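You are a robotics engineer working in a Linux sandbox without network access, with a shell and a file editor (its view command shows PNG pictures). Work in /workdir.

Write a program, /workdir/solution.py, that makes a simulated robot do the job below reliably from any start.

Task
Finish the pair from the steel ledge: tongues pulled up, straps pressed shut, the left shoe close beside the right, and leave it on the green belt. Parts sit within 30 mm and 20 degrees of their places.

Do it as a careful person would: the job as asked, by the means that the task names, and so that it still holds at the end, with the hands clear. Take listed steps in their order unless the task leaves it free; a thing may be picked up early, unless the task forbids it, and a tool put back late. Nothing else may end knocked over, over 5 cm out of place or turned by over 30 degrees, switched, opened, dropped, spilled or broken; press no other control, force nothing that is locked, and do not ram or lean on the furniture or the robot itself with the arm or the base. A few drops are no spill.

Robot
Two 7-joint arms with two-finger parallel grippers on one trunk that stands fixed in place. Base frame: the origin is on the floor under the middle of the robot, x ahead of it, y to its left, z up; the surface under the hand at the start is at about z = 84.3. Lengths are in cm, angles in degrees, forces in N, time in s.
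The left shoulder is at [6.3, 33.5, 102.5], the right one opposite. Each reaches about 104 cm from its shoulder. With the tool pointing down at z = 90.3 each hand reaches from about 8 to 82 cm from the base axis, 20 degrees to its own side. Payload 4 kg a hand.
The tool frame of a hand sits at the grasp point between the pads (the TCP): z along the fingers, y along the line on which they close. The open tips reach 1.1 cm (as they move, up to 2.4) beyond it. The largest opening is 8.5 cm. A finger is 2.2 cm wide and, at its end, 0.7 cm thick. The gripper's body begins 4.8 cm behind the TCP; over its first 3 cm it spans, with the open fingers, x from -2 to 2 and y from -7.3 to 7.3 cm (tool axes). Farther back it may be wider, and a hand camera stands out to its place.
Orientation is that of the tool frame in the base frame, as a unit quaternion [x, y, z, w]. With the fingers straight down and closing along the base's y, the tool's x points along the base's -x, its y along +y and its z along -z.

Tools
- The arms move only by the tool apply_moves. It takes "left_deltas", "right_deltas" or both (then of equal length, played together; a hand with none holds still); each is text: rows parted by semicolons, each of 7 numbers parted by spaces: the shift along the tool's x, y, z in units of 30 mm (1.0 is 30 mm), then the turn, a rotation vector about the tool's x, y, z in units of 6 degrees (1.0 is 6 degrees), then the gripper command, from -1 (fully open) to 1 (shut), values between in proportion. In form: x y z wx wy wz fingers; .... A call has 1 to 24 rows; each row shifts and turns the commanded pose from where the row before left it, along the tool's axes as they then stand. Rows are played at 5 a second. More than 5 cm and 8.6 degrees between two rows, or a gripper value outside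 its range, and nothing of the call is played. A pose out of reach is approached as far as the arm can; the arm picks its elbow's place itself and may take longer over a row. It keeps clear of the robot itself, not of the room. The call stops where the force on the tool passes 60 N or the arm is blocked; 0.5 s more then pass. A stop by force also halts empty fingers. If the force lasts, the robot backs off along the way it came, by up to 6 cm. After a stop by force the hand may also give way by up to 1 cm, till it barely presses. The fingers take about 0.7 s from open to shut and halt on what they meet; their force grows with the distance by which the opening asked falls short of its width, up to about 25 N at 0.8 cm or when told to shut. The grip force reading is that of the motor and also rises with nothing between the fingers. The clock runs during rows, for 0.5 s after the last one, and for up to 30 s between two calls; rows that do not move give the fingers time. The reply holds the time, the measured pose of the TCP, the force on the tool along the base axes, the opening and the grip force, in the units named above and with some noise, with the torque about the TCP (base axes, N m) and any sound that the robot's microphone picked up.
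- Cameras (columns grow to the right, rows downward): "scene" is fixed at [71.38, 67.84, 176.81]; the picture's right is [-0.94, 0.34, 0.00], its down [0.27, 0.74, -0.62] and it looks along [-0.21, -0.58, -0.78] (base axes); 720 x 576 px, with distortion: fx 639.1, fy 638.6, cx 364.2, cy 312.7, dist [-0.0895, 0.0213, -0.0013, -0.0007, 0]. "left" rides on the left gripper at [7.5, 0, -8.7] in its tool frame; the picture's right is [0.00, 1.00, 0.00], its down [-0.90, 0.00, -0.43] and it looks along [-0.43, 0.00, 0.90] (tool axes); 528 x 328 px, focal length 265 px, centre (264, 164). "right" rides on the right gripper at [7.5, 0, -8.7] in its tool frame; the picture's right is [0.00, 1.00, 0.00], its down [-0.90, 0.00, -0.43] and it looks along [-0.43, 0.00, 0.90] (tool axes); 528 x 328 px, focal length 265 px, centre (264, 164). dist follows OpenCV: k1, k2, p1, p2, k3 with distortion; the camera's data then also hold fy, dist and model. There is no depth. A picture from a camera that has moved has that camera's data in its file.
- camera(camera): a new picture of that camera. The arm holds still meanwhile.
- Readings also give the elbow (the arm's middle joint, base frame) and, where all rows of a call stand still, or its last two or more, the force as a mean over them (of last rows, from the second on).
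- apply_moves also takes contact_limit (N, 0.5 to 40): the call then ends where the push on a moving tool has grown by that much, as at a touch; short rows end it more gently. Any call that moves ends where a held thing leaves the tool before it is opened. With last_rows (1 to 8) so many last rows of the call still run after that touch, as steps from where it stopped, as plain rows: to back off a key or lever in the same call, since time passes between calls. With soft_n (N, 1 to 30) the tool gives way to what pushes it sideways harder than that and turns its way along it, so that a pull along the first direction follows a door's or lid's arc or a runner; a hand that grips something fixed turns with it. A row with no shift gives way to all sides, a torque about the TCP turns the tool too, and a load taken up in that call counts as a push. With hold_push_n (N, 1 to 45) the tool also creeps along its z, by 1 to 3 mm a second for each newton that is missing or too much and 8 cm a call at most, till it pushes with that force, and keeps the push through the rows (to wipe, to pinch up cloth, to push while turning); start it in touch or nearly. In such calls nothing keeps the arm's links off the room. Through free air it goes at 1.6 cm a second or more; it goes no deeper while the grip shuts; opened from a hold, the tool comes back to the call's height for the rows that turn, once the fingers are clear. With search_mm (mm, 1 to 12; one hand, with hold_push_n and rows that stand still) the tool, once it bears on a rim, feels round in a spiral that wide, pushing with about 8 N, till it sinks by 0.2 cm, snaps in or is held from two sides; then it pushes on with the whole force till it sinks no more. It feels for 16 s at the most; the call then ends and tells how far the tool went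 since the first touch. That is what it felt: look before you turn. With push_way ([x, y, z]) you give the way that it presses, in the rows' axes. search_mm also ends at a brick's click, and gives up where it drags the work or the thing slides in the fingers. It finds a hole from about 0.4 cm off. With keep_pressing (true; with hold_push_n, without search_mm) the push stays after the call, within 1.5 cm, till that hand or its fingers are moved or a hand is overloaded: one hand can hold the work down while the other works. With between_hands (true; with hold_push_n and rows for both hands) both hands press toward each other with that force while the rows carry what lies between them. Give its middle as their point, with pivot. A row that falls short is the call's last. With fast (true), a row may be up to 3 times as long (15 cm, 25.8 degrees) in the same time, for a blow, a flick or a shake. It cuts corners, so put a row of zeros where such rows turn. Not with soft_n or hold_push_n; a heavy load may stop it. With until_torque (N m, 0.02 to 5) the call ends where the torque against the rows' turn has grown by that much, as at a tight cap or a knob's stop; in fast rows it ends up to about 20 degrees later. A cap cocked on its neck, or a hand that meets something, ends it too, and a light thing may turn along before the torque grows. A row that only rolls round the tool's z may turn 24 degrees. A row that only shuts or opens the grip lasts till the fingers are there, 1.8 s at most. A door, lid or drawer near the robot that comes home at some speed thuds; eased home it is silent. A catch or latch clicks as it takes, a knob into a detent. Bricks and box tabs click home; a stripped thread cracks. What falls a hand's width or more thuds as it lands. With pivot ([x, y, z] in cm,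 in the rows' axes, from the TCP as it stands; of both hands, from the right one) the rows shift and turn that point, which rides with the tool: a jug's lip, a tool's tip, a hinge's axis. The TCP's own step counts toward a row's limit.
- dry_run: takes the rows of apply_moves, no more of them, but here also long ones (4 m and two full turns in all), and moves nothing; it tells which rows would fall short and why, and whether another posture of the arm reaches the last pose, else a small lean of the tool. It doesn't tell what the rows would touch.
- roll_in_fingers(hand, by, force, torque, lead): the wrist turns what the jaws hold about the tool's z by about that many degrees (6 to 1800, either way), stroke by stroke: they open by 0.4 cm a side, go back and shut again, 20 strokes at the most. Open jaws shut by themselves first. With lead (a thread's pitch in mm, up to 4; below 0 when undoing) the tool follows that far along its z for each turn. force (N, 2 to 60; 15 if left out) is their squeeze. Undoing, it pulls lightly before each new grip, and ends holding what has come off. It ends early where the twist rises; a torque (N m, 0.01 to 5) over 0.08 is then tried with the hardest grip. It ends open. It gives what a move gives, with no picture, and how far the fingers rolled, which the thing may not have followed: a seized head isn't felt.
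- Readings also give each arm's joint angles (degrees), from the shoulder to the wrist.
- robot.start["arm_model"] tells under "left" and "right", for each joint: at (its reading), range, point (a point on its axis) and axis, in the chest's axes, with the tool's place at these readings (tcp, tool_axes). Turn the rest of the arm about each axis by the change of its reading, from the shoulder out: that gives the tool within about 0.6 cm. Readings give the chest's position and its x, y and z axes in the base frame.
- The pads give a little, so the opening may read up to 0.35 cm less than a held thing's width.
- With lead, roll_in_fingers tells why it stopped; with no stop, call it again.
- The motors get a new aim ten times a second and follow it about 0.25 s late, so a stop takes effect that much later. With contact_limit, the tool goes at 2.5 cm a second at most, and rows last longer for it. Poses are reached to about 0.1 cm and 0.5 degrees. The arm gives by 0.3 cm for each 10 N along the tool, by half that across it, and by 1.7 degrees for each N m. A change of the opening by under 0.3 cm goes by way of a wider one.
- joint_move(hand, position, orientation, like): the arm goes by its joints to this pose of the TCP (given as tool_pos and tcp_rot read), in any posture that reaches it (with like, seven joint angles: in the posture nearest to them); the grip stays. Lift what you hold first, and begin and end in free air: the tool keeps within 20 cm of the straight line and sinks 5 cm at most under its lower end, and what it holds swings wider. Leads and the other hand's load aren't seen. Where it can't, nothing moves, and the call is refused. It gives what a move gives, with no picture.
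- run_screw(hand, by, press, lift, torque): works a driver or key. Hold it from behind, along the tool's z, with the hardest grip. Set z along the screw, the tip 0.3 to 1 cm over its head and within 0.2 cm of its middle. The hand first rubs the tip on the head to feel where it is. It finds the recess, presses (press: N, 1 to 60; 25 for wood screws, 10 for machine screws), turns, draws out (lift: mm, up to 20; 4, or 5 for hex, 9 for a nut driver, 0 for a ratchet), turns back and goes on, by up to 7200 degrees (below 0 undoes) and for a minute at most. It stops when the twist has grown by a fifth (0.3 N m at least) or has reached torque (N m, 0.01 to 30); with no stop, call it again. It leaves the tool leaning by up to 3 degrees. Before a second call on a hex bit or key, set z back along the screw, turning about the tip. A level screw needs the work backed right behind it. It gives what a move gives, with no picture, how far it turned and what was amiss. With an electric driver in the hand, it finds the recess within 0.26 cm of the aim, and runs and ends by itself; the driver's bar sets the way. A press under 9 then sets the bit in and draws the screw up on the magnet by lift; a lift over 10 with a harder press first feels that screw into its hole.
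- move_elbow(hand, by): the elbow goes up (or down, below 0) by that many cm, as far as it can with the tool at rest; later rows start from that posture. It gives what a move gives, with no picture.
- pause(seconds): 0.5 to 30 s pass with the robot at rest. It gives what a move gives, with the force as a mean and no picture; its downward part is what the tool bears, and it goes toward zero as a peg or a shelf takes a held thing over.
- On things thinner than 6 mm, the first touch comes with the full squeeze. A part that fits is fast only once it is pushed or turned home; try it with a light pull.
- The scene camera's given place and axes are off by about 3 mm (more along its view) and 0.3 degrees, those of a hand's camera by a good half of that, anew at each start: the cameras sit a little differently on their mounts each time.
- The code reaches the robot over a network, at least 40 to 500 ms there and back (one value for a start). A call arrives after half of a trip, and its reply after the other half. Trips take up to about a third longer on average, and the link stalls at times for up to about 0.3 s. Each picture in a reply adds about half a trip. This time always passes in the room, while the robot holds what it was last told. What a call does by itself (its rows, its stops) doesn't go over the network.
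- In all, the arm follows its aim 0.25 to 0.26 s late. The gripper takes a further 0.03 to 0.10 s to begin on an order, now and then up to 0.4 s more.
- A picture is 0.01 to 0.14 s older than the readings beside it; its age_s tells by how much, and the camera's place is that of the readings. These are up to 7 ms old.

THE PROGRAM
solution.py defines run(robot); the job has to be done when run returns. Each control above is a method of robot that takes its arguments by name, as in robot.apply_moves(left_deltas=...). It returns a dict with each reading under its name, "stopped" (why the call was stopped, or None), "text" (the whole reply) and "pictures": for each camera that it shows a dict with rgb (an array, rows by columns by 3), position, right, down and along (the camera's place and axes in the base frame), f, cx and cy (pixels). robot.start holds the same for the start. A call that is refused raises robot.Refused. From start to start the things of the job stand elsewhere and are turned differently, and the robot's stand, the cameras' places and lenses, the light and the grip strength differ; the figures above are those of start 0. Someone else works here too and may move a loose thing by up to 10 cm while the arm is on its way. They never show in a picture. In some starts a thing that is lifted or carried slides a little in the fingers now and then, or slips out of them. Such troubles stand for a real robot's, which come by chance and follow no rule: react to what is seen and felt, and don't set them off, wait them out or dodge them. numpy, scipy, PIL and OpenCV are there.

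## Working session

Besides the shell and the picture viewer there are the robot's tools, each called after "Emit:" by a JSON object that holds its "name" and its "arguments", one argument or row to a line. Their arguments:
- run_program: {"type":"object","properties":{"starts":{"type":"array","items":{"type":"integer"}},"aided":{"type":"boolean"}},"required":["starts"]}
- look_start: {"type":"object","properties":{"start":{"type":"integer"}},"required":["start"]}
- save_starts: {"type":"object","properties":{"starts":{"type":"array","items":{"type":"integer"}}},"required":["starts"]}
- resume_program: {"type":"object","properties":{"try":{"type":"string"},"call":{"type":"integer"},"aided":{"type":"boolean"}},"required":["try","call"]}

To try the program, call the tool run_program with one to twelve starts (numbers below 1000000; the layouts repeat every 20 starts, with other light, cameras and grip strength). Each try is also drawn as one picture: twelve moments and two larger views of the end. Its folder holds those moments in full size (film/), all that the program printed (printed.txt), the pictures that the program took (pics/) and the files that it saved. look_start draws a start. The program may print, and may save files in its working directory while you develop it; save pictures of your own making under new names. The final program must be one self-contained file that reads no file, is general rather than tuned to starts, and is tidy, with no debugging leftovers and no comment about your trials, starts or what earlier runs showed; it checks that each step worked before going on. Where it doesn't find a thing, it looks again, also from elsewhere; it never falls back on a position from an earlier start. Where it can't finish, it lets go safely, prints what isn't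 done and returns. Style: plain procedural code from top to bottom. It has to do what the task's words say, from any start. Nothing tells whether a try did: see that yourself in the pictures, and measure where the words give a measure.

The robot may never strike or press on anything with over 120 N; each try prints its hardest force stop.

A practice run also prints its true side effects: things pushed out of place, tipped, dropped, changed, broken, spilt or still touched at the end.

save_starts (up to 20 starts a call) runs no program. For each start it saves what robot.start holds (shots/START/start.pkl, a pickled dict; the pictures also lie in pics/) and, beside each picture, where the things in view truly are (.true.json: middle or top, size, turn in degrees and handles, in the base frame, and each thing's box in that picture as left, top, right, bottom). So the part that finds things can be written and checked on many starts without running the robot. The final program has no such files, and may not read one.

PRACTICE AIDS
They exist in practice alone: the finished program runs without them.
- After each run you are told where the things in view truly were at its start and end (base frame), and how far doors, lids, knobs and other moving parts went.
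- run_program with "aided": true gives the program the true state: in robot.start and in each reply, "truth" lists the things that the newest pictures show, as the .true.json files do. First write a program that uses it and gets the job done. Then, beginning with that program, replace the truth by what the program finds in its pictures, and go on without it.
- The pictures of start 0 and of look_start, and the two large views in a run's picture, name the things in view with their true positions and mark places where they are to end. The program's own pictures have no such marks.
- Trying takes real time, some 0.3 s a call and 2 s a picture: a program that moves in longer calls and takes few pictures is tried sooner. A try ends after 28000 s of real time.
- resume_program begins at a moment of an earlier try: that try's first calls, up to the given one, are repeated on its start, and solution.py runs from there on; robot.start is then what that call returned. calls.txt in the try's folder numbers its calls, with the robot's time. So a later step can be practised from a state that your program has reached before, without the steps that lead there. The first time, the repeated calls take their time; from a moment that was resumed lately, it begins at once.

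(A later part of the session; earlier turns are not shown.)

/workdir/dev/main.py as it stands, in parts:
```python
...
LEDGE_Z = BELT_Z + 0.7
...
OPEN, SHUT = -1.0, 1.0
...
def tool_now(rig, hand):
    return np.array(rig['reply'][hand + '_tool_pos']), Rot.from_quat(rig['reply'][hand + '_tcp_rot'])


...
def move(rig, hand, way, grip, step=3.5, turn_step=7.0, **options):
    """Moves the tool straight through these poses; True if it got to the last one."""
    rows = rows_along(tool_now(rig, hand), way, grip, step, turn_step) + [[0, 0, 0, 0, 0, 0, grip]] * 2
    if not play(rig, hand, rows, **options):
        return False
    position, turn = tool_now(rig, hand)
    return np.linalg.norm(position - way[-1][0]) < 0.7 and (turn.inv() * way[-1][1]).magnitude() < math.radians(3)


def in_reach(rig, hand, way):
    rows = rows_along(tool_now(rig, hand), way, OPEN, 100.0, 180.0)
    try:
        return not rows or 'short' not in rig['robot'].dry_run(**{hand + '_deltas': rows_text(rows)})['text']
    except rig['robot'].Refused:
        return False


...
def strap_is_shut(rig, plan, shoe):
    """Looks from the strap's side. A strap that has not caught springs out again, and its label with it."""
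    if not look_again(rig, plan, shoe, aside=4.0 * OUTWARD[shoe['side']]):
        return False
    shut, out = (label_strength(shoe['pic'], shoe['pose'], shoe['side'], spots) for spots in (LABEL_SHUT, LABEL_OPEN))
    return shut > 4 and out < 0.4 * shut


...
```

```bash
cd /workdir && sed -i 's/return shut > 4 and out < 0.4 \* shut/return shut > 4 and out < 1.5 * shut/' dev/main.py && grep -n "1.5 \* shut" dev/main.py; grep "green belt" all_truth.txt | sort | uniq -c; grep "shoe of junior" all_truth.txt | grep -v finished | grep -o "foot_top_z.*" | sort | uniq -c; python3 - <<'EOF'
import ast,re
src=open('/workdir/dev/main.py').read(); tree=ast.parse(src)
names=[n.name for n in tree.body if isinstance(n,ast.FunctionDef)]+[t.id for n in tree.body if isinstance(n,ast.Assign) for x in n.targets for t in ast.walk(x) if isinstance(t,ast.Name)]
print('unused:',[n for n in names if len(re.findall(r'\b'+n+r'\b',src))<2])
for f in ast.walk(tree):
    if isinstance(f,ast.FunctionDef):
        st={n.id for n in ast.walk(f) if isinstance(n,ast.Name) and isinstance(n.ctx,ast.Store)}|{a.arg for a in f.args.args}
        ld={n.id for n in ast.walk(f) if isinstance(n,ast.Name) and isinstance(n.ctx,ast.Load)}
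        if st-ld-{'_'}: print(f.name,st-ld-{'_'})
print(re.findall(r'truth|open\(|debug|TODO',src))
EOF
```

```text
756:    return shut > 4 and out < 1.5 * shut
      2    green belt {'top': [65.0, -10.0, 84.3], 'size': [84.0, 44.0], 'yaw': -90.0}
      1    green belt {'top': [65.0, -5.0, 84.3], 'size': [84.0, 44.0], 'yaw': -90.0}
      2    green belt {'top': [65.0, 0.0, 84.3], 'size': [84.0, 44.0], 'yaw': -90.0}
      1    green belt {'top': [65.0, 5.0, 84.3], 'size': [84.0, 44.0], 'yaw': -90.0}
      2    green belt {'top': [70.0, -10.0, 84.3], 'size': [84.0, 44.0], 'yaw': -90.0}
      2    green belt {'top': [70.0, -5.0, 84.3], 'size': [84.0, 44.0], 'yaw': -90.0}
      4    green belt {'top': [75.0, -10.0, 84.3], 'size': [84.0, 44.0], 'yaw': -90.0}
      1    green belt {'top': [75.0, 0.0, 84.3], 'size': [84.0, 44.0], 'yaw': -90.0}
      3    green belt {'top': [80.0, -10.0, 84.3], 'size': [84.0, 44.0], 'yaw': -90.0}
      2    green belt {'top': [80.0, 0.0, 84.3], 'size': [84.0, 44.0], 'yaw': -90.0}
     40 foot_top_z': [85.0, 94.4]}
unused: ['run']
swing {'turn'}
[]
```

```bash
cd /workdir && python3 - <<'EOF'
s=open('dev/main.py').read()
old='''    position, turn = tool_now(rig, hand)
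    if np.abs(np.array(rig['reply'][hand + '_joint angles']) - joints).max() < 45 and \\
            np.linalg.norm(target[0] - position) < 20 and position[2] > LEDGE_Z + 14:
        if in_reach(rig, hand, [target]) and move(rig, hand, [target], OPEN):
            return True
'''
new='''    position = tool_now(rig, hand)[0]
    same_posture = np.abs(np.array(rig['reply'][hand + '_joint angles']) - joints).max() < 45
    short_way = np.linalg.norm(target[0] - position) < 20 and position[2] > LEDGE_Z + 14
    if same_posture and short_way and in_reach(rig, hand, [target]) and move(rig, hand, [target], OPEN):
        return True
'''
assert old in s
s=s.replace(old,new)
open('dev/main.py','w').write(s)
EOF
awk 'length>120' dev/main.py; cp dev/main.py solution.py; python3 -c "exec(open('solution.py').read()); print('ok')"; md5sum solution.py
```

```text
ok
d67a0078a895f296d930e8f17b23095e  solution.py
```

Emit:
{"name": "run_program", "arguments": {
  "starts": [100,101,102,103,104,105,106,107,108,109]
}}

```text
start 100: the program ran to its end; ended at 181 s after 104 calls; force stops 0; side effects: none; picture: runs/015_start100/film.png
truly, at the start (base frame, cm): green belt top [70.0, -5.0, 84.3], turned -90.0 degrees; left shoe of junior size middle [37.0, 26.0, 89.7], turned 38.0 degrees; right shoe of junior size middle [33.7, -6.6, 89.7], turned 156.0 degrees; left shoe strap middle middle [34.8, 24.9, 93.5], turned to 28.8 degrees (shut 0.0, open 54.0); left shoe strap root middle [37.0, 26.4, 93.2], turned to 7.6 degrees (shut 0.0, open 33.0); left shoe tongue middle [38.3, 24.5, 92.2], turned to -55.0 degrees (shut 0.0, open -55.0); left shoe strap middle [33.0, 23.2, 93.2], turned to 32.0 degrees (shut 0.0, open 57.0); right shoe strap root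 middle [33.9, -6.9, 93.1], turned to 2.7 degrees (shut 0.0, open 28.0); right shoe tongue middle [34.6, -4.8, 92.2], turned to -55.0 degrees (shut 0.0, open -55.0); right shoe strap middle middle [31.5, -5.7, 92.9], turned to 11.0 degrees (shut 0.0, open 36.0); paper wad middle [35.9, 27.3, 88.5], turned 38.0 degrees; paper wad middle [33.2, -8.1, 88.5], turned 157.0 degrees; right shoe strap middle [29.9, -4.3, 91.5], turned to 20.0 degrees (shut 0.0, open 45.0); finished right shoe strap middle [64.2, 45.5, 89.9], turned to 0.1 degrees (shut 0.0, open 47.0); finished right shoe strap middle middle [65.2, 46.6, 91.8], turned to -0.0 degrees (shut 0.0, open 45.0); finished right shoe tongue middle [63.2, 49.2, 92.8], turned to -0.0 degrees (shut 0.0, open -55.0)
truly, at the end (base frame, cm): left shoe of junior size middle [66.1, 5.2, 89.0], turned -91.0 degrees; right shoe of junior size middle [66.1, -5.0, 89.0], turned -90.0 degrees; finished right shoe tongue middle [63.2, 49.2, 92.8], turned to -0.0 degrees (shut 0.0, open -55.0); finished right shoe strap root middle [65.7, 49.2, 92.4], turned to 0.0 degrees (shut 0.0, open 32.0); finished right shoe strap middle middle [65.2, 46.6, 91.8], turned to -0.0 degrees (shut 0.0, open 45.0); finished right shoe strap middle [64.2, 45.5, 89.9], turned to 0.1 degrees (shut 0.0, open 47.0); finished right shoe of junior size middle [65.5, 48.9, 89.0], turned -95.0 degrees
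truly, parts that move: left shoe strap middle turns from 0 (shut) to 54 (open) degrees: 28.8 at the start, -1.8 to 28.8 on the way, -0.1 at the end; left shoe strap root turns from 0 (shut) to 33 (open) degrees: 7.6 at the start, 0.3 to 7.6 on the way, 1.2 at the end; left shoe tongue turns from 0 (shut) to -55 (open) degrees: -55 at the start, -55 to 11.7 on the way, 11.6 at the end; left shoe strap turns from 0 (shut) to 57 (open) degrees: 32 at the start, -2.8 to 32 on the way, -2.3 at the end; right shoe strap root turns from 0 (shut) to 28 (open) degrees: 2.7 at the start, -0.4 to 2.7 on the way, 0.5 at the end; right shoe tongue turns from 0 (shut) to -55 (open) degrees: -55 at the start, -55 to 8.8 on the way, 8.8 at the end; right shoe strap middle turns from 0 (shut) to 36 (open) degrees: 11 at the start, -1.7 to 11 on the way, -1.7 at the end; right shoe strap turns from 0 (shut) to 45 (open) degrees: 20 at the start, -1.8 to 20 on the way, 3.4 at the end
The pair is finished and stands on the belt.

start 101: the program ran to its end; ended at 904 s after 281 calls; force stops 0; side effects: none; picture: runs/015_start101/film.png
truly, at the start (base frame, cm): green belt top [80.0, 0.0, 84.3], turned -90.0 degrees; left shoe of junior size middle [42.0, 33.0, 89.7], turned 145.0 degrees; right shoe of junior size middle [48.4, 9.6, 89.7], turned 57.0 degrees; left shoe strap middle middle [43.7, 31.3, 93.5], turned to 28.8 degrees (shut 0.0, open 54.0); left shoe strap middle [45.9, 30.0, 93.2], turned to 32.0 degrees (shut 0.0, open 57.0); left shoe strap root middle [41.6, 33.0, 93.2], turned to 7.6 degrees (shut 0.0, open 33.0); right shoe strap middle middle [49.7, 11.7, 92.9], turned to 11.0 degrees (shut 0.0, open 36.0); right shoe strap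 root middle [48.1, 9.5, 93.1], turned to 2.7 degrees (shut 0.0, open 28.0); left shoe tongue middle [43.1, 34.7, 92.2], turned to -55.0 degrees (shut 0.0, open -55.0); right shoe strap middle [51.3, 13.0, 91.5], turned to 20.0 degrees (shut 0.0, open 45.0); right shoe tongue middle [50.1, 8.5, 92.2], turned to -55.0 degrees (shut 0.0, open -55.0); paper wad middle [41.1, 31.7, 88.5], turned 146.0 degrees
truly, at the end (base frame, cm): green belt top [80.0, 0.0, 84.3], turned -90.0 degrees; left shoe of junior size middle [42.0, 33.0, 89.7], turned 145.0 degrees; right shoe of junior size middle [48.4, 9.6, 89.7], turned 57.0 degrees; left shoe strap root middle [41.6, 33.0, 93.2], turned to 7.6 degrees (shut 0.0, open 33.0); left shoe tongue middle [43.1, 34.7, 92.2], turned to -55.0 degrees (shut 0.0, open -55.0); left shoe strap middle middle [43.7, 31.3, 93.5], turned to 28.8 degrees (shut 0.0, open 54.0); left shoe strap middle [45.9, 30.0, 93.2], turned to 32.0 degrees (shut 0.0, open 57.0); paper wad middle [41.1, 31.7, 88.5], turned 146.0 degrees
truly, parts that move: left shoe strap middle turns from 0 (shut) to 54 (open) degrees: 28.8 at the start, 28.8 to 28.8 on the way, 28.8 at the end; left shoe strap turns from 0 (shut) to 57 (open) degrees: 32 at the start, 32 to 32 on the way, 32 at the end; left shoe strap root turns from 0 (shut) to 33 (open) degrees: 7.6 at the start, 7.6 to 7.6 on the way, 7.6 at the end; right shoe strap middle turns from 0 (shut) to 36 (open) degrees: 11 at the start, 11 to 11 on the way, 11 at the end; right shoe strap root turns from 0 (shut) to 28 (open) degrees: 2.7 at the start, 2.7 to 2.7 on the way, 2.7 at the end; left shoe tongue turns from 0 (shut) to -55 (open) degrees: -55 at the start, -55 to -55 on the way, -55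 at the end; right shoe strap turns from 0 (shut) to 45 (open) degrees: 20 at the start, 20 to 20 on the way, 20 at the end; right shoe tongue turns from 0 (shut) to -55 (open) degrees: -55 at the start, -55 to -55 on the way, -55 at the end
Not done: tongues up, straps shut, pair side by side on the belt (a tongue would not come up).

start 102: the program ran to its end; ended at 200 s after 107 calls; force stops 0; side effects: none; picture: runs/015_start102/film.png
truly, at the start (base frame, cm): green belt top [75.0, -10.0, 84.3], turned -90.0 degrees; left shoe of junior size middle [44.6, 24.6, 89.7], turned -108.0 degrees; right shoe of junior size middle [41.0, -10.8, 89.7], turned 49.0 degrees; right shoe tongue middle [42.5, -12.2, 92.2], turned to -55.0 degrees (shut 0.0, open -55.0); right shoe strap root middle [40.7, -10.9, 93.1], turned to 2.7 degrees (shut 0.0, open 28.0); left shoe strap root middle [44.7, 24.3, 93.2], turned to 7.6 degrees (shut 0.0, open 33.0); right shoe strap middle middle [42.5, -8.9, 92.9], turned to 11.0 degrees (shut 0.0, open 36.0); left shoe strap middle middle [45.8, 26.8, 93.5], turned to 28.8 degrees (shut 0.0, open 54.0); left shoe tongue middle [42.7, 25.2, 92.2], turned to -55.0 degrees (shut 0.0, open -55.0); right shoe strap middle [44.3, -7.8, 91.5], turned to 20.0 degrees (shut 0.0, open 45.0); left shoe strap middle [46.4, 29.2, 93.2], turned to 32.0 degrees (shut 0.0, open 57.0); paper wad middle [39.7, -9.9, 88.5], turned 50.0 degrees; paper wad middle [46.1, 24.1, 88.5], turned -108.0 degrees; finished right shoe strap middle [69.2, 40.5, 89.9], turned to 0.1 degrees (shut 0.0, open 47.0); finished right shoe tongue middle [68.2, 44.2, 92.8], turned to -0.0 degrees (shut 0.0, open -55.0); finished right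 shoe strap middle middle [70.2, 41.6, 91.8], turned to -0.0 degrees (shut 0.0, open 45.0)
truly, at the end (base frame, cm): green belt top [75.0, -10.0, 84.3], turned -90.0 degrees; left shoe of junior size middle [67.4, 4.9, 89.0], turned -89.0 degrees; right shoe of junior size middle [67.5, -4.9, 89.0], turned -89.0 degrees; finished right shoe tongue middle [68.2, 44.2, 92.8], turned to -0.0 degrees (shut 0.0, open -55.0)
truly, parts that move: right shoe tongue turns from 0 (shut) to -55 (open) degrees: -55 at the start, -55 to -1.2 on the way, -1.2 at the end; right shoe strap root turns from 0 (shut) to 28 (open) degrees: 2.7 at the start, 0.1 to 3 on the way, 1 at the end; left shoe strap root turns from 0 (shut) to 33 (open) degrees: 7.6 at the start, 1.1 to 7.7 on the way, 1.1 at the end; right shoe strap middle turns from 0 (shut) to 36 (open) degrees: 11 at the start, -2.4 to 11 on the way, -2.4 at the end; left shoe strap middle turns from 0 (shut) to 54 (open) degrees: 28.8 at the start, -0.6 to 28.8 on the way, 0.8 at the end; left shoe tongue turns from 0 (shut) to -55 (open) degrees: -55 at the start, -55 to -0.2 on the way, -0.2 at the end; right shoe strap turns from 0 (shut) to 45 (open) degrees: 20 at the start, -1.6 to 20 on the way, 3.6 at the end; left shoe strap turns from 0 (shut) to 57 (open) degrees: 32 at the start, -3.5 to 32 on the way, -3.5 at the end
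The pair is finished and stands on the belt.

start 103: the program ran to its end; ended at 209 s after 116 calls; force stops 0; side effects: none; picture: runs/015_start103/film.png
truly, at the start (base frame, cm): green belt top [80.0, -10.0, 84.3], turned -90.0 degrees; left shoe of junior size middle [48.7, 21.0, 89.7], turned -97.0 degrees; right shoe of junior size middle [53.7, -2.5, 89.7], turned -71.0 degrees; left shoe strap root middle [48.9, 20.7, 93.2], turned to 7.6 degrees (shut 0.0, open 33.0); left shoe strap middle middle [49.4, 23.4, 93.5], turned to 28.8 degrees (shut 0.0, open 54.0); left shoe tongue middle [46.7, 21.2, 92.2], turned to -55.0 degrees (shut 0.0, open -55.0); left shoe strap middle [49.5, 25.9, 93.2], turned to 32.0 degrees (shut 0.0, open 57.0); right shoe strap middle middle [54.6, -4.7, 92.9], turned to 11.0 degrees (shut 0.0, open 36.0); right shoe tongue middle [51.8, -3.1, 92.1], turned to -55.0 degrees (shut 0.0, open -55.0); right shoe strap middle [54.6, -6.8, 91.5], turned to 20.0 degrees (shut 0.0, open 45.0); right shoe strap root middle [53.8, -2.2, 93.1], turned to 2.7 degrees (shut 0.0, open 28.0); paper wad middle [50.3, 20.9, 88.5], turned -97.0 degrees; paper wad middle [55.1, -1.8, 88.4], turned -70.0 degrees
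truly, at the end (base frame, cm): green belt top [80.0, -10.0, 84.3], turned -90.0 degrees; left shoe of junior size middle [73.4, 4.9, 89.0], turned -90.0 degrees; right shoe of junior size middle [73.4, -5.0, 89.0], turned -89.0 degrees
truly, parts that move: left shoe strap root turns from 0 (shut) to 33 (open) degrees: 7.6 at the start, 4.8 to 7.6 on the way, 6.1 at the end; left shoe strap middle turns from 0 (shut) to 54 (open) degrees: 28.8 at the start, -4 to 28.8 on the way, -4 at the end; left shoe tongue turns from 0 (shut) to -55 (open) degrees: -55 at the start, -55 to 9.8 on the way, 9.7 at the end; left shoe strap turns from 0 (shut) to 57 (open) degrees: 32 at the start, -3.9 to 32 on the way, -3.6 at the end; right shoe strap middle turns from 0 (shut) to 36 (open) degrees: 11 at the start, -0.2 to 11 on the way, -0.2 at the end; right shoe tongue turns from 0 (shut) to -55 (open) degrees: -55 at the start, -55 to 12 on the way, 12 at the end; right shoe strap turns from 0 (shut) to 45 (open) degrees: 20 at the start, 2.5 to 20 on the way, 7.3 at the end; right shoe strap root turns from 0 (shut) to 28 (open) degrees: 2.7 at the start, -1.6 to 3 on the way, -0.9 at the end
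The pair is finished and stands on the belt.

start 104: the program ran to its end; ended at 334 s after 151 calls; force stops 0; side effects: none; picture: runs/015_start104/film.png
truly, at the start (base frame, cm): green belt top [65.0, -10.0, 84.3], turned -90.0 degrees; left shoe of junior size middle [36.6, 10.3, 89.7], turned 147.0 degrees; right shoe of junior size middle [30.1, -14.8, 89.7], turned -59.0 degrees; left shoe strap middle middle [38.4, 8.6, 93.5], turned to 28.8 degrees (shut 0.0, open 54.0); left shoe strap root middle [36.2, 10.2, 93.2], turned to 7.6 degrees (shut 0.0, open 33.0); left shoe strap middle [40.6, 7.4, 93.2], turned to 32.0 degrees (shut 0.0, open 57.0); left shoe tongue middle [37.6, 12.0, 92.2], turned to -55.0 degrees (shut 0.0, open -55.0); right shoe strap middle middle [31.4, -16.8, 92.9], turned to 11.0 degrees (shut 0.0, open 36.0); right shoe strap middle [31.9, -18.9, 91.5], turned to 20.0 degrees (shut 0.0, open 45.0); right shoe strap root middle [30.1, -14.5, 93.1], turned to 2.7 degrees (shut 0.0, open 28.0); paper wad middle [35.7, 8.9, 88.5], turned 147.0 degrees; right shoe tongue middle [28.3, -15.8, 92.2], turned to -55.0 degrees (shut 0.0, open -55.0)
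truly, at the end (base frame, cm): green belt top [65.0, -10.0, 84.3], turned -90.0 degrees; left shoe of junior size middle [60.8, 5.2, 89.0], turned -90.0 degrees; right shoe of junior size middle [60.3, -5.0, 89.0], turned -90.0 degrees; finished right shoe tongue middle [58.2, 44.2, 92.8], turned to -0.0 degrees (shut 0.0, open -55.0); finished left shoe tongue middle [60.1, 55.0, 92.8], turned to -0.0 degrees (shut 0.0, open -55.0); finished right shoe strap root middle [60.7, 44.2, 92.4], turned to 0.0 degrees (shut 0.0, open 32.0); finished right shoe strap middle middle [60.2, 41.6, 91.8], turned to -0.0 degrees (shut 0.0, open 45.0); finished right shoe strap middle [59.2, 40.5, 89.9], turned to 0.1 degrees (shut 0.0, open 47.0); finished right shoe of junior size middle [60.5, 44.0, 89.0], turned -95.0 degrees; finished left shoe of junior size middle [62.4, 54.9, 89.0], turned -94.0 degrees
truly, parts that move: left shoe strap middle turns from 0 (shut) to 54 (open) degrees: 28.8 at the start, 1.2 to 28.8 on the way, 1.2 at the end; left shoe strap root turns from 0 (shut) to 33 (open) degrees: 7.6 at the start, -0.9 to 7.6 on the way, -0.8 at the end; left shoe strap turns from 0 (shut) to 57 (open) degrees: 32 at the start, -2.7 to 32 on the way, -1.3 at the end; left shoe tongue turns from 0 (shut) to -55 (open) degrees: -55 at the start, -55 to 5 on the way, 5 at the end; right shoe strap middle turns from 0 (shut) to 36 (open) degrees: 11 at the start, -3.9 to 11 on the way, -2.4 at the end; right shoe strap turns from 0 (shut) to 45 (open) degrees: 20 at the start, -1.9 to 20 on the way, 2.9 at the end; right shoe strap root turns from 0 (shut) to 28 (open) degrees: 2.7 at the start, 0.2 to 2.7 on the way, 1.1 at the end; right shoe tongue turns from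 0 (shut) to -55 (open) degrees: -55 at the start, -55 to 3.6 on the way, 3.6 at the end
The pair is finished and stands on the belt.

start 105: the program ran to its end; ended at 195 s after 115 calls; force stops 0; side effects: none; picture: runs/015_start105/film.png
truly, at the start (base frame, cm): green belt top [65.0, -10.0, 84.3], turned -90.0 degrees; left shoe of junior size middle [37.4, 20.9, 89.7], turned -117.0 degrees; right shoe of junior size middle [29.6, 2.5, 89.7], turned -78.0 degrees; left shoe strap root middle [37.5, 20.6, 93.2], turned to 7.6 degrees (shut 0.0, open 33.0); left shoe strap middle middle [38.9, 22.9, 93.5], turned to 28.8 degrees (shut 0.0, open 54.0); left shoe strap middle [39.8, 25.2, 93.2], turned to 32.0 degrees (shut 0.0, open 57.0); left shoe tongue middle [35.6, 21.7, 92.2], turned to -55.0 degrees (shut 0.0, open -55.0); paper wad middle [38.8, 20.2, 88.5], turned -117.0 degrees; right shoe strap root middle [29.7, 2.8, 93.1], turned to 2.8 degrees (shut 0.0, open 28.0); right shoe strap middle middle [30.2, 0.1, 92.9], turned to 11.0 degrees (shut 0.0, open 36.0); right shoe strap middle [30.0, -2.0, 91.5], turned to 20.0 degrees (shut 0.0, open 45.0); finished right shoe strap middle [59.2, 40.5, 89.9], turned to 0.1 degrees (shut 0.0, open 47.0); finished right shoe strap middle middle [60.2, 41.6, 91.8], turned to -0.0 degrees (shut 0.0, open 45.0); finished right shoe tongue middle [58.2, 44.2, 92.8], turned to -0.0 degrees (shut 0.0, open -55.0); finished right shoe strap root middle [60.7, 44.2, 92.4], turned to 0.0 degrees (shut 0.0, open 32.0); finished right shoe of junior size middle [60.5, 43.9, 89.0], turned -95.0 degrees
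truly, at the end (base frame, cm): green belt top [65.0, -10.0, 84.3], turned -90.0 degrees; left shoe of junior size middle [61.6, 5.5, 89.0], turned -87.0 degrees; right shoe of junior size middle [61.3, -4.8, 89.0], turned -90.0 degrees; finished right shoe tongue middle [58.2, 44.2, 92.8], turned to -0.0 degrees (shut 0.0, open -55.0); finished right shoe strap root middle [60.7, 44.2, 92.4], turned to 0.0 degrees (shut 0.0, open 32.0); finished right shoe strap middle middle [60.2, 41.6, 91.8], turned to -0.0 degrees (shut 0.0, open 45.0); finished right shoe strap middle [59.2, 40.5, 89.9], turned to 0.1 degrees (shut 0.0, open 47.0); finished right shoe of junior size middle [60.5, 43.9, 89.0], turned -95.0 degrees; finished left shoe of junior size middle [62.4, 54.8, 89.0], turned -94.0 degrees
truly, parts that move: left shoe strap root turns from 0 (shut) to 33 (open) degrees: 7.6 at the start, -0.7 to 7.9 on the way, 0.5 at the end; left shoe strap middle turns from 0 (shut) to 54 (open) degrees: 28.8 at the start, -0.2 to 28.8 on the way, 0.4 at the end; left shoe strap turns from 0 (shut) to 57 (open) degrees: 32 at the start, -2.7 to 32 on the way, -2.1 at the end; left shoe tongue turns from 0 (shut) to -55 (open) degrees: -55 at the start, -55 to -3.8 on the way, -3.8 at the end; right shoe strap root turns from 0 (shut) to 28 (open) degrees: 2.8 at the start, -1.4 to 2.9 on the way, -0.5 at the end; right shoe strap middle turns from 0 (shut) to 36 (open) degrees: 11 at the start, -0.6 to 11 on the way, -0.6 at the end; right shoe strap turns from 0 (shut) to 45 (open) degrees: 20 at the start, 0.8 to 20 on the way, 6.2 at the end; finished right shoe strap turns from 0 (shut) to 47 (open) degrees: 0.1 at the start, 0.1 to 0.1 on the way, 0.1 at the end
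The pair is finished and stands on the belt.

start 106: the program ran to its end; ended at 208 s after 105 calls; force stops 0; side effects: none; picture: runs/015_start106/film.png
truly, at the start (base frame, cm): green belt top [70.0, -5.0, 84.3], turned -90.0 degrees; left shoe of junior size middle [33.0, 28.8, 89.7], turned -21.0 degrees; right shoe of junior size middle [43.2, -1.7, 89.7], turned 129.0 degrees; left shoe strap root middle [33.3, 29.0, 93.2], turned to 7.6 degrees (shut 0.0, open 33.0); left shoe tongue middle [32.3, 26.9, 92.2], turned to -55.0 degrees (shut 0.0, open -55.0); left shoe strap middle middle [30.9, 30.1, 93.5], turned to 28.8 degrees (shut 0.0, open 54.0); right shoe strap middle [40.8, 2.1, 91.5], turned to 20.0 degrees (shut 0.0, open 45.0); right shoe strap middle middle [41.6, 0.2, 92.9], turned to 11.0 degrees (shut 0.0, open 36.0); left shoe strap middle [28.5, 30.8, 93.2], turned to 32.0 degrees (shut 0.0, open 57.0); right shoe tongue middle [44.8, -0.4, 92.1], turned to -55.0 degrees (shut 0.0, open -55.0); paper wad middle [33.5, 30.3, 88.5], turned -21.0 degrees; right shoe strap root middle [43.2, -2.0, 93.1], turned to 2.7 degrees (shut 0.0, open 28.0); paper wad middle [42.0, -2.8, 88.5], turned 130.0 degrees; finished right shoe strap middle [64.2, 45.5, 89.9], turned to 0.1 degrees (shut 0.0, open 47.0); finished right shoe strap middle middle [65.2, 46.6, 91.8], turned to -0.0 degrees (shut 0.0, open 45.0); finished right shoe tongue middle [63.2, 49.2, 92.8], turned to -0.0 degrees (shut 0.0, open -55.0)
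truly, at the end (base frame, cm): left shoe of junior size middle [66.4, 5.3, 89.0], turned -87.0 degrees; right shoe of junior size middle [66.1, -5.0, 89.0], turned -90.0 degrees; finished right shoe tongue middle [63.2, 49.2, 92.8], turned to -0.0 degrees (shut 0.0, open -55.0); finished left shoe tongue middle [65.1, 60.0, 92.8], turned to -0.0 degrees (shut 0.0, open -55.0); finished right shoe strap root middle [65.7, 49.2, 92.4], turned to 0.0 degrees (shut 0.0, open 32.0); finished right shoe strap middle middle [65.2, 46.6, 91.8], turned to -0.0 degrees (shut 0.0, open 45.0); finished right shoe strap middle [64.2, 45.5, 89.9], turned to 0.1 degrees (shut 0.0, open 47.0); finished left shoe strap root middle [67.5, 59.6, 92.4], turned to 0.0 degrees (shut 0.0, open 32.0); finished right shoe of junior size middle [65.5, 49.0, 89.0], turned -95.0 degrees; finished left shoe strap middle middle [67.5, 62.2, 91.8], turned to -0.0 degrees (shut 0.0, open 45.0)
truly, parts that move: left shoe strap root turns from 0 (shut) to 33 (open) degrees: 7.6 at the start, 2.8 to 7.7 on the way, 2.8 at the end; left shoe tongue turns from 0 (shut) to -55 (open) degrees: -55 at the start, -55 to 7.6 on the way, 7.5 at the end; left shoe strap middle turns from 0 (shut) to 54 (open) degrees: 28.8 at the start, -1.7 to 28.8 on the way, -0.9 at the end; right shoe strap turns from 0 (shut) to 45 (open) degrees: 20 at the start, -1.3 to 20 on the way, -1 at the end; right shoe strap middle turns from 0 (shut) to 36 (open) degrees: 11 at the start, -4 to 11 on the way, -4 at the end; left shoe strap turns from 0 (shut) to 57 (open) degrees: 32 at the start, -3.6 to 32 on the way, -3.6 at the end; right shoe tongue turns from 0 (shut) to -55 (open) degrees: -55 at the start, -55 to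 5.1 on the way, 5 at the end; right shoe strap root turns from 0 (shut) to 28 (open) degrees: 2.7 at the start, 0.9 to 4.3 on the way, 4.2 at the end
The pair is finished and stands on the belt.

start 107: the program ran to its end; ended at 174 s after 104 calls; force stops 0; side effects: none; picture: runs/015_start107/film.png
truly, at the start (base frame, cm): green belt top [65.0, 0.0, 84.3], turned -90.0 degrees; left shoe of junior size middle [38.4, 26.6, 89.7], turned 151.0 degrees; right shoe of junior size middle [30.7, -0.2, 89.7], turned 134.0 degrees; left shoe strap middle [42.6, 24.0, 93.2], turned to 32.0 degrees (shut 0.0, open 57.0); left shoe strap middle middle [40.3, 25.0, 93.5], turned to 28.8 degrees (shut 0.0, open 54.0); left shoe strap root middle [38.1, 26.5, 93.2], turned to 7.6 degrees (shut 0.0, open 33.0); left shoe tongue middle [39.3, 28.3, 92.1], turned to -55.0 degrees (shut 0.0, open -55.0); right shoe strap root middle [30.7, -0.5, 93.1], turned to 2.7 degrees (shut 0.0, open 28.0); right shoe tongue middle [32.2, 1.2, 92.2], turned to -55.0 degrees (shut 0.0, open -55.0); right shoe strap middle middle [28.9, 1.5, 92.9], turned to 11.0 degrees (shut 0.0, open 36.0); right shoe strap middle [28.0, 3.4, 91.5], turned to 20.0 degrees (shut 0.0, open 45.0); paper wad middle [29.6, -1.4, 88.5], turned 135.0 degrees; finished right shoe strap middle [59.2, 50.5, 89.9], turned to 0.1 degrees (shut 0.0, open 47.0); finished right shoe strap middle middle [60.2, 51.6, 91.8], turned to -0.0 degrees (shut 0.0, open 45.0); finished right shoe tongue middle [58.2, 54.2, 92.8], turned to -0.0 degrees (shut 0.0, open -55.0); finished right shoe strap root middle [60.7, 54.2, 92.4], turned to 0.0 degrees (shut 0.0, open 32.0)
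truly, at the end (base frame, cm): green belt top [65.0, 0.0, 84.3], turned -90.0 degrees; left shoe of junior size middle [61.3, 5.0, 89.0], turned -91.0 degrees; right shoe of junior size middle [61.0, -5.0, 89.0], turned -90.0 degrees; finished right shoe tongue middle [58.2, 54.2, 92.8], turned to -0.0 degrees (shut 0.0, open -55.0); finished right shoe strap middle middle [60.2, 51.6, 91.8], turned to -0.0 degrees (shut 0.0, open 45.0); finished right shoe strap root middle [60.7, 54.2, 92.4], turned to 0.0 degrees (shut 0.0, open 32.0); finished right shoe strap middle [59.2, 50.5, 89.9], turned to 0.1 degrees (shut 0.0, open 47.0); finished right shoe of junior size middle [60.5, 53.9, 89.0], turned -95.0 degrees
truly, parts that move: left shoe strap turns from 0 (shut) to 57 (open) degrees: 32 at the start, -2.7 to 32 on the way, -1.5 at the end; left shoe strap middle turns from 0 (shut) to 54 (open) degrees: 28.8 at the start, 0.1 to 28.8 on the way, 0.3 at the end; left shoe strap root turns from 0 (shut) to 33 (open) degrees: 7.6 at the start, 0.3 to 7.9 on the way, 0.3 at the end; left shoe tongue turns from 0 (shut) to -55 (open) degrees: -55 at the start, -55 to 3.1 on the way, 3 at the end; right shoe strap root turns from 0 (shut) to 28 (open) degrees: 2.7 at the start, 0.4 to 2.7 on the way, 2.4 at the end; right shoe tongue turns from 0 (shut) to -55 (open) degrees: -55 at the start, -55 to 5.7 on the way, 5.7 at the end; right shoe strap middle turns from 0 (shut) to 36 (open) degrees: 11 at the start, -4 to 11 on the way, -4 at the end; right shoe strap turns from 0 (shut) to 45 (open) degrees: 20 at the start, -0.2 to 20 on the way, 2.7 at the end
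The pair is finished and stands on the belt.

start 108: the program ran to its end; ended at 199 s after 103 calls; force stops 0; side effects: none; picture: runs/015_start108/film.png
truly, at the start (base frame, cm): green belt top [65.0, -5.0, 84.3], turned -90.0 degrees; left shoe of junior size middle [27.1, 19.9, 89.7], turned 165.0 degrees; right shoe of junior size middle [32.7, -1.1, 89.7], turned -101.0 degrees; right shoe strap middle middle [32.4, -3.5, 92.9], turned to 11.0 degrees (shut 0.0, open 36.0); right shoe strap middle [31.3, -5.4, 91.5], turned to 20.0 degrees (shut 0.0, open 45.0); left shoe strap middle [31.8, 18.5, 93.2], turned to 32.0 degrees (shut 0.0, open 57.0); right shoe strap root middle [33.0, -0.9, 93.1], turned to 2.7 degrees (shut 0.0, open 28.0); left shoe strap middle middle [29.3, 18.9, 93.5], turned to 28.8 degrees (shut 0.0, open 54.0); right shoe tongue middle [30.8, -0.7, 92.2], turned to -55.0 degrees (shut 0.0, open -55.0); left shoe strap root middle [26.8, 19.8, 93.2], turned to 7.6 degrees (shut 0.0, open 33.0); left shoe tongue middle [27.6, 21.9, 92.2], turned to -55.0 degrees (shut 0.0, open -55.0); paper wad middle [26.8, 18.4, 88.5], turned 165.0 degrees; finished right shoe strap middle middle [60.2, 46.6, 91.8], turned to -0.0 degrees (shut 0.0, open 45.0); finished right shoe strap middle [59.2, 45.5, 89.9], turned to 0.1 degrees (shut 0.0, open 47.0); finished right shoe tongue middle [58.2, 49.2, 92.8], turned to -0.0 degrees (shut 0.0, open -55.0); finished right shoe strap root middle [60.7, 49.2, 92.4], turned to 0.0 degrees (shut 0.0, open 32.0)
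truly, at the end (base frame, cm): left shoe of junior size middle [61.4, 6.4, 89.0], turned -89.0 degrees; right shoe of junior size middle [60.8, -4.6, 89.0], turned -91.0 degrees; finished right shoe tongue middle [58.2, 49.2, 92.8], turned to -0.0 degrees (shut 0.0, open -55.0); finished left shoe tongue middle [60.1, 60.0, 92.8], turned to -0.0 degrees (shut 0.0, open -55.0); finished right shoe strap root middle [60.7, 49.2, 92.4], turned to 0.0 degrees (shut 0.0, open 32.0); finished right shoe strap middle middle [60.2, 46.6, 91.8], turned to -0.0 degrees (shut 0.0, open 45.0); finished right shoe strap middle [59.2, 45.5, 89.9], turned to 0.1 degrees (shut 0.0, open 47.0); finished right shoe of junior size middle [60.5, 48.9, 89.0], turned -95.0 degrees; finished left shoe of junior size middle [62.4, 59.8, 89.0], turned -94.0 degrees
truly, parts that move: right shoe strap middle turns from 0 (shut) to 36 (open) degrees: 11 at the start, -0.6 to 11 on the way, -0.4 at the end; right shoe strap turns from 0 (shut) to 45 (open) degrees: 20 at the start, 3.3 to 20 on the way, 8.1 at the end; left shoe strap turns from 0 (shut) to 57 (open) degrees: 32 at the start, -4.1 to 32 on the way, -4 at the end; right shoe strap root turns from 0 (shut) to 28 (open) degrees: 2.7 at the start, -1.6 to 3.1 on the way, -0.8 at the end; left shoe strap middle turns from 0 (shut) to 54 (open) degrees: 28.8 at the start, -4.1 to 28.8 on the way, -4 at the end; right shoe tongue turns from 0 (shut) to -55 (open) degrees: -55 at the start, -55 to -3.1 on the way, -3.1 at the end; left shoe strap root turns from 0 (shut) to 33 (open) degrees: 7.6 at the start, 5.1 to 7.6 on the way, 6.4 at the end; left shoe tongue turns from 0 (shut) to -55 (open) degrees: -55 at the start, -55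 to 2.4 on the way, 2.3 at the end
The pair is finished and stands on the belt.

start 109: the program ran to its end; ended at 180 s after 104 calls; force stops 0; side effects: none; picture: runs/015_start109/film.png
truly, at the start (base frame, cm): green belt top [75.0, -10.0, 84.3], turned -90.0 degrees; left shoe of junior size middle [44.8, 22.8, 89.7], turned 89.0 degrees; right shoe of junior size middle [36.3, 3.4, 89.7], turned 155.0 degrees; left shoe strap middle middle [44.3, 20.4, 93.5], turned to 28.8 degrees (shut 0.0, open 54.0); left shoe strap middle [44.5, 17.9, 93.2], turned to 32.0 degrees (shut 0.0, open 57.0); left shoe strap root middle [44.6, 23.1, 93.2], turned to 7.6 degrees (shut 0.0, open 33.0); left shoe tongue middle [46.8, 22.8, 92.1], turned to -55.0 degrees (shut 0.0, open -55.0); right shoe tongue middle [37.1, 5.2, 92.2], turned to -55.0 degrees (shut 0.0, open -55.0); paper wad middle [43.2, 22.8, 88.5], turned 89.0 degrees; right shoe strap root middle [36.4, 3.1, 93.1], turned to 2.7 degrees (shut 0.0, open 28.0); right shoe strap middle middle [34.0, 4.3, 92.9], turned to 11.0 degrees (shut 0.0, open 36.0); right shoe strap middle [32.5, 5.7, 91.5], turned to 20.0 degrees (shut 0.0, open 45.0); paper wad middle [35.7, 1.9, 88.5], turned 156.0 degrees; finished right shoe tongue middle [68.2, 44.2, 92.8], turned to -0.0 degrees (shut 0.0, open -55.0); finished right shoe strap middle [69.2, 40.5, 89.9], turned to 0.1 degrees (shut 0.0, open 47.0); finished right shoe strap middle middle [70.2, 41.6, 91.8], turned to -0.0 degrees (shut 0.0, open 45.0)
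truly, at the end (base frame, cm): green belt top [75.0, -10.0, 84.3], turned -90.0 degrees; left shoe of junior size middle [66.4, 5.1, 89.0], turned -90.0 degrees; right shoe of junior size middle [66.8, -4.9, 89.0], turned -89.0 degrees; finished right shoe tongue middle [68.2, 44.2, 92.8], turned to -0.0 degrees (shut 0.0, open -55.0)
truly, parts that move: left shoe strap middle turns from 0 (shut) to 54 (open) degrees: 28.8 at the start, -2.2 to 28.8 on the way, -0.1 at the end; left shoe strap turns from 0 (shut) to 57 (open) degrees: 32 at the start, -3.5 to 32 on the way, -3.5 at the end; left shoe strap root turns from 0 (shut) to 33 (open) degrees: 7.6 at the start, 2 to 7.9 on the way, 2 at the end; left shoe tongue turns from 0 (shut) to -55 (open) degrees: -55 at the start, -55 to 0.9 on the way, 0.9 at the end; right shoe tongue turns from 0 (shut) to -55 (open) degrees: -55 at the start, -55 to 7.2 on the way, 7.2 at the end; right shoe strap root turns from 0 (shut) to 28 (open) degrees: 2.7 at the start, 1.2 to 2.7 on the way, 2.2 at the end; right shoe strap middle turns from 0 (shut) to 36 (open) degrees: 11 at the start, -3.5 to 11 on the way, -3.5 at the end; right shoe strap turns from 0 (shut) to 45 (open) degrees: 20 at the start, -0.5 to 20 on the way, 1.8 at the end
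The pair is finished and stands on the belt.
```

```bash
cd /workdir; ls runs/015_start101; ls runs/015_start101/pics | wc -l; head -c 6000 runs/015_start101/calls.txt | cut -c1-260
```

```text
calls.txt
film
film.png
pics
printed.txt
solution.py
286
1 6.0 s joint_move
2 22.6 s joint_move
3 23.0 s camera
4 28.6 s joint_move
5 29.0 s camera
6 34.7 s joint_move
7 35.0 s camera
8 40.7 s joint_move
9 41.0 s camera
10 46.9 s joint_move
11 47.3 s camera
12 52.9 s joint_move
13 53.3 s camera
14 59.0 s joint_move
15 59.4 s camera
16 65.1 s joint_move
17 65.4 s camera
18 71.3 s joint_move
19 71.7 s camera
20 77.4 s joint_move
21 77.7 s camera
22 83.5 s joint_move
23 83.8 s camera
24 89.6 s joint_move
25 89.9 s camera
26 95.8 s joint_move
27 96.1 s camera
28 101.8 s joint_move
29 102.1 s camera
30 108.1 s joint_move
31 108.4 s camera
32 114.1 s joint_move
33 114.5 s camera
34 120.1 s joint_move
35 120.5 s camera
36 126.1 s joint_move
37 126.5 s camera
38 132.3 s joint_move
39 132.7 s camera
40 138.4 s joint_move
41 138.8 s camera
42 145.3 s joint_move
43 145.6 s camera
44 151.3 s joint_move
45 151.7 s camera
46 157.5 s joint_move
47 157.8 s camera
48 163.5 s joint_move
49 163.8 s camera
50 169.7 s joint_move
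51 170.1 s camera
52 175.8 s joint_move
53 176.1 s camera
54 181.8 s joint_move
55 182.2 s camera
56 187.9 s joint_move
57 188.2 s camera
58 193.9 s joint_move
59 194.3 s camera
60 199.9 s joint_move
61 200.3 s camera
62 206.5 s joint_move
63 206.9 s camera
64 212.6 s joint_move
65 212.9 s camera
66 218.7 s joint_move
67 219.1 s camera
68 224.7 s joint_move
69 225.1 s camera
70 230.8 s joint_move
71 231.2 s camera
72 236.9 s joint_move
73 237.3 s camera
74 242.9 s joint_move
75 243.3 s camera
76 249.0 s joint_move
77 249.3 s camera
78 255.1 s joint_move
79 255.4 s camera
80 261.1 s joint_move
81 261.5 s camera
82 268.0 s joint_move
83 268.4 s camera
84 274.1 s joint_move
85 274.4 s camera
86 280.1 s joint_move
87 280.4 s camera
88 286.1 s joint_move
89 286.5 s camera
90 292.2 s joint_move
91 292.5 s camera
92 298.2 s joint_move
93 298.5 s camera
94 304.3 s joint_move
95 304.6 s camera
96 310.3 s joint_move
97 310.7 s camera
98 316.8 s joint_move
99 317.2 s camera
100 322.8 s joint_move
101 323.2 s camera
102 329.0 s joint_move
103 329.4 s camera
104 335.1 s joint_move
105 335.4 s camera
106 342.3 s joint_move
107 342.6 s camera
108 348.3 s joint_move
109 348.7 s camera
110 354.9 s joint_move
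111 355.3 s camera
112 361.0 s joint_move
113 361.3 s camera
114 367.3 s joint_move
115 367.7 s camera
116 373.4 s joint_move
117 373.7 s camera
118 379.9 s joint_move
119 380.3 s camera
120 386.0 s joint_move
121 386.4 s camera
122 394.2 s joint_move
123 394.6 s camera
124 400.3 s joint_move
125 400.7 s camera
126 406.8 s joint_move
127 407.1 s camera
128 412.8 s joint_move
129 413.2 s camera
130 419.5 s joint_move
131 419.9 s camera
132 425.6 s joint_move
133 425.9 s camera
134 432.1 s joint_move
135 432.5 s camera
136 438.2 s joint_move
137 438.6 s camera
138 444.8 s joint_move
139 445.1 s camera
140 450.9 s joint_move
141 451.2 s camera
142 457.5 s joint_move
143 457.9 s camera
144 463.6 s joint_move
145 463.9 s camera
146 470.4 s joint_move
147 470.7 s camera
148 476.4 s joint_move
149 476.8 s camera
150 483.1 s joint_move
151 483.4 s camera
152 489.1 s joint_move
153 489.5 s camera
154 495.8 s joint_move
155 496.2 s camera
156 501.9 s joint_move
157 502.3 s camera
158 508.5 s joint_move
159 508.9 s camera
160 514.5 s joint_move
161 514.9 s camera
162 522.5 s joint_move
163 522.8 s camera
164 528.5 s joint_move
165 528.9 s camera
166 535.2 s joint_move
167 535.5 s camera
168 541.3 s joint_move
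169 541.6 s camera
170 547.9 s joint_move
171 548.2 s camera
172 553.9 s joint_move
173 554.3 s camera
174 560.6 s joint_move
175 560.9 s camera
176 566.6 s joint_move
177 567.0 s camera
178 573.3 s joint_move
179 573.7 s camera
180 579.4 s joint_move
181 579.7 s camera
182 585.9 s joint_move
183 586.3 s camera
184 592.0 s joint_move
185 592.4 s camera
186 598.5 s joint_move
187 598.9 s camera
188 604.6 s joint_move
189 605.0 s camera
190 611.4 s joint_move
191 611.8 s camera
192 617.5 s joint_move
193 617.9 s camera
194 624.2 s joint_move
195 624.5 s camera
196 630.2 s joint_move
197 630.6 s camera
198 636.8 s joint_move
199 637.1 s camera
200 642.8 s joint_move
201 643.2 s camera
202 650.5 s joint_move
203 650.9 s camera
204 656.6 s joint_move
205 657.0 s camera
206 663.2 s joint_move
207 663.5 s camera
208 669.2 s joint_move
209 669.6 s camera
210 676.0 s joint_move
211 676.3 s camera
212 682.1 s joint_move
213 682.4 s camera
214 688.7 s joint_move
215 689.0 s camera
216 694.8 s joint_move
217 695.1 s camera
218 701.1 s joint_move
219 701.4 s camera
220 707.1 s joint_move
221 707.5 s camera
222 713.8 s joint_move
223 714.2 s camera
224 720.0 s joint_move
225 720.3 s camera
226 726.6 s joint_move
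227 727.0 s camera
228 732.8 s joint_move
229 733.1 s camera
230 739.7 s joint_move
231 740.1 s camera
232 745.8 s joint_move
233 746.2 s camera
234 752.8 s joint_move
235 753.1 s camera
236 758.9 s joint_move
237 759.2 s camera
238 765.6 s joint_move
239 766.0 s camera
240 771.7 s joint_move
241 772.1 s camera
242 780.1 s joint_move
243 780.4 s camera
244 786.2 s joint_move
245 786.5 s camera
246 793.6 s joint_move
247 793.9 s camera
248 799.6 s joint_move
249 800.0 s camera
250 806.5 s joint_move
251 806.9 s camera
252 812.6 s joint_move
253 812.9 s camera
254 819.4 s joint_move
255 819.8 s camera
256 825.5 s joint_move
257 825.9 s camera
258 832.2 s joint_move
259 832.6 s camera
260 838.3 s joint_move
261 838.6 s camera
262 845.1 s joint_move
263 845.4 s camera
264 851.2 s joint_move
265 851.5 s camera
266 857.9 s joint_move
267 858.2 s camera
268 863.9 s joint_move
269 864.3 s camera
270 870.8 s joint_move
271 871.2 s camera
272 876.9 s joint_move
273 877.3 s camera
274 884.1 s joint_move
275 884.5 s camera
276 890.2 s joint_move
277 890.5 s camera
278 897.2 s joint_move
279 897.5 s camera
280 903.2 s joint_move
281 903.6 s camera
```

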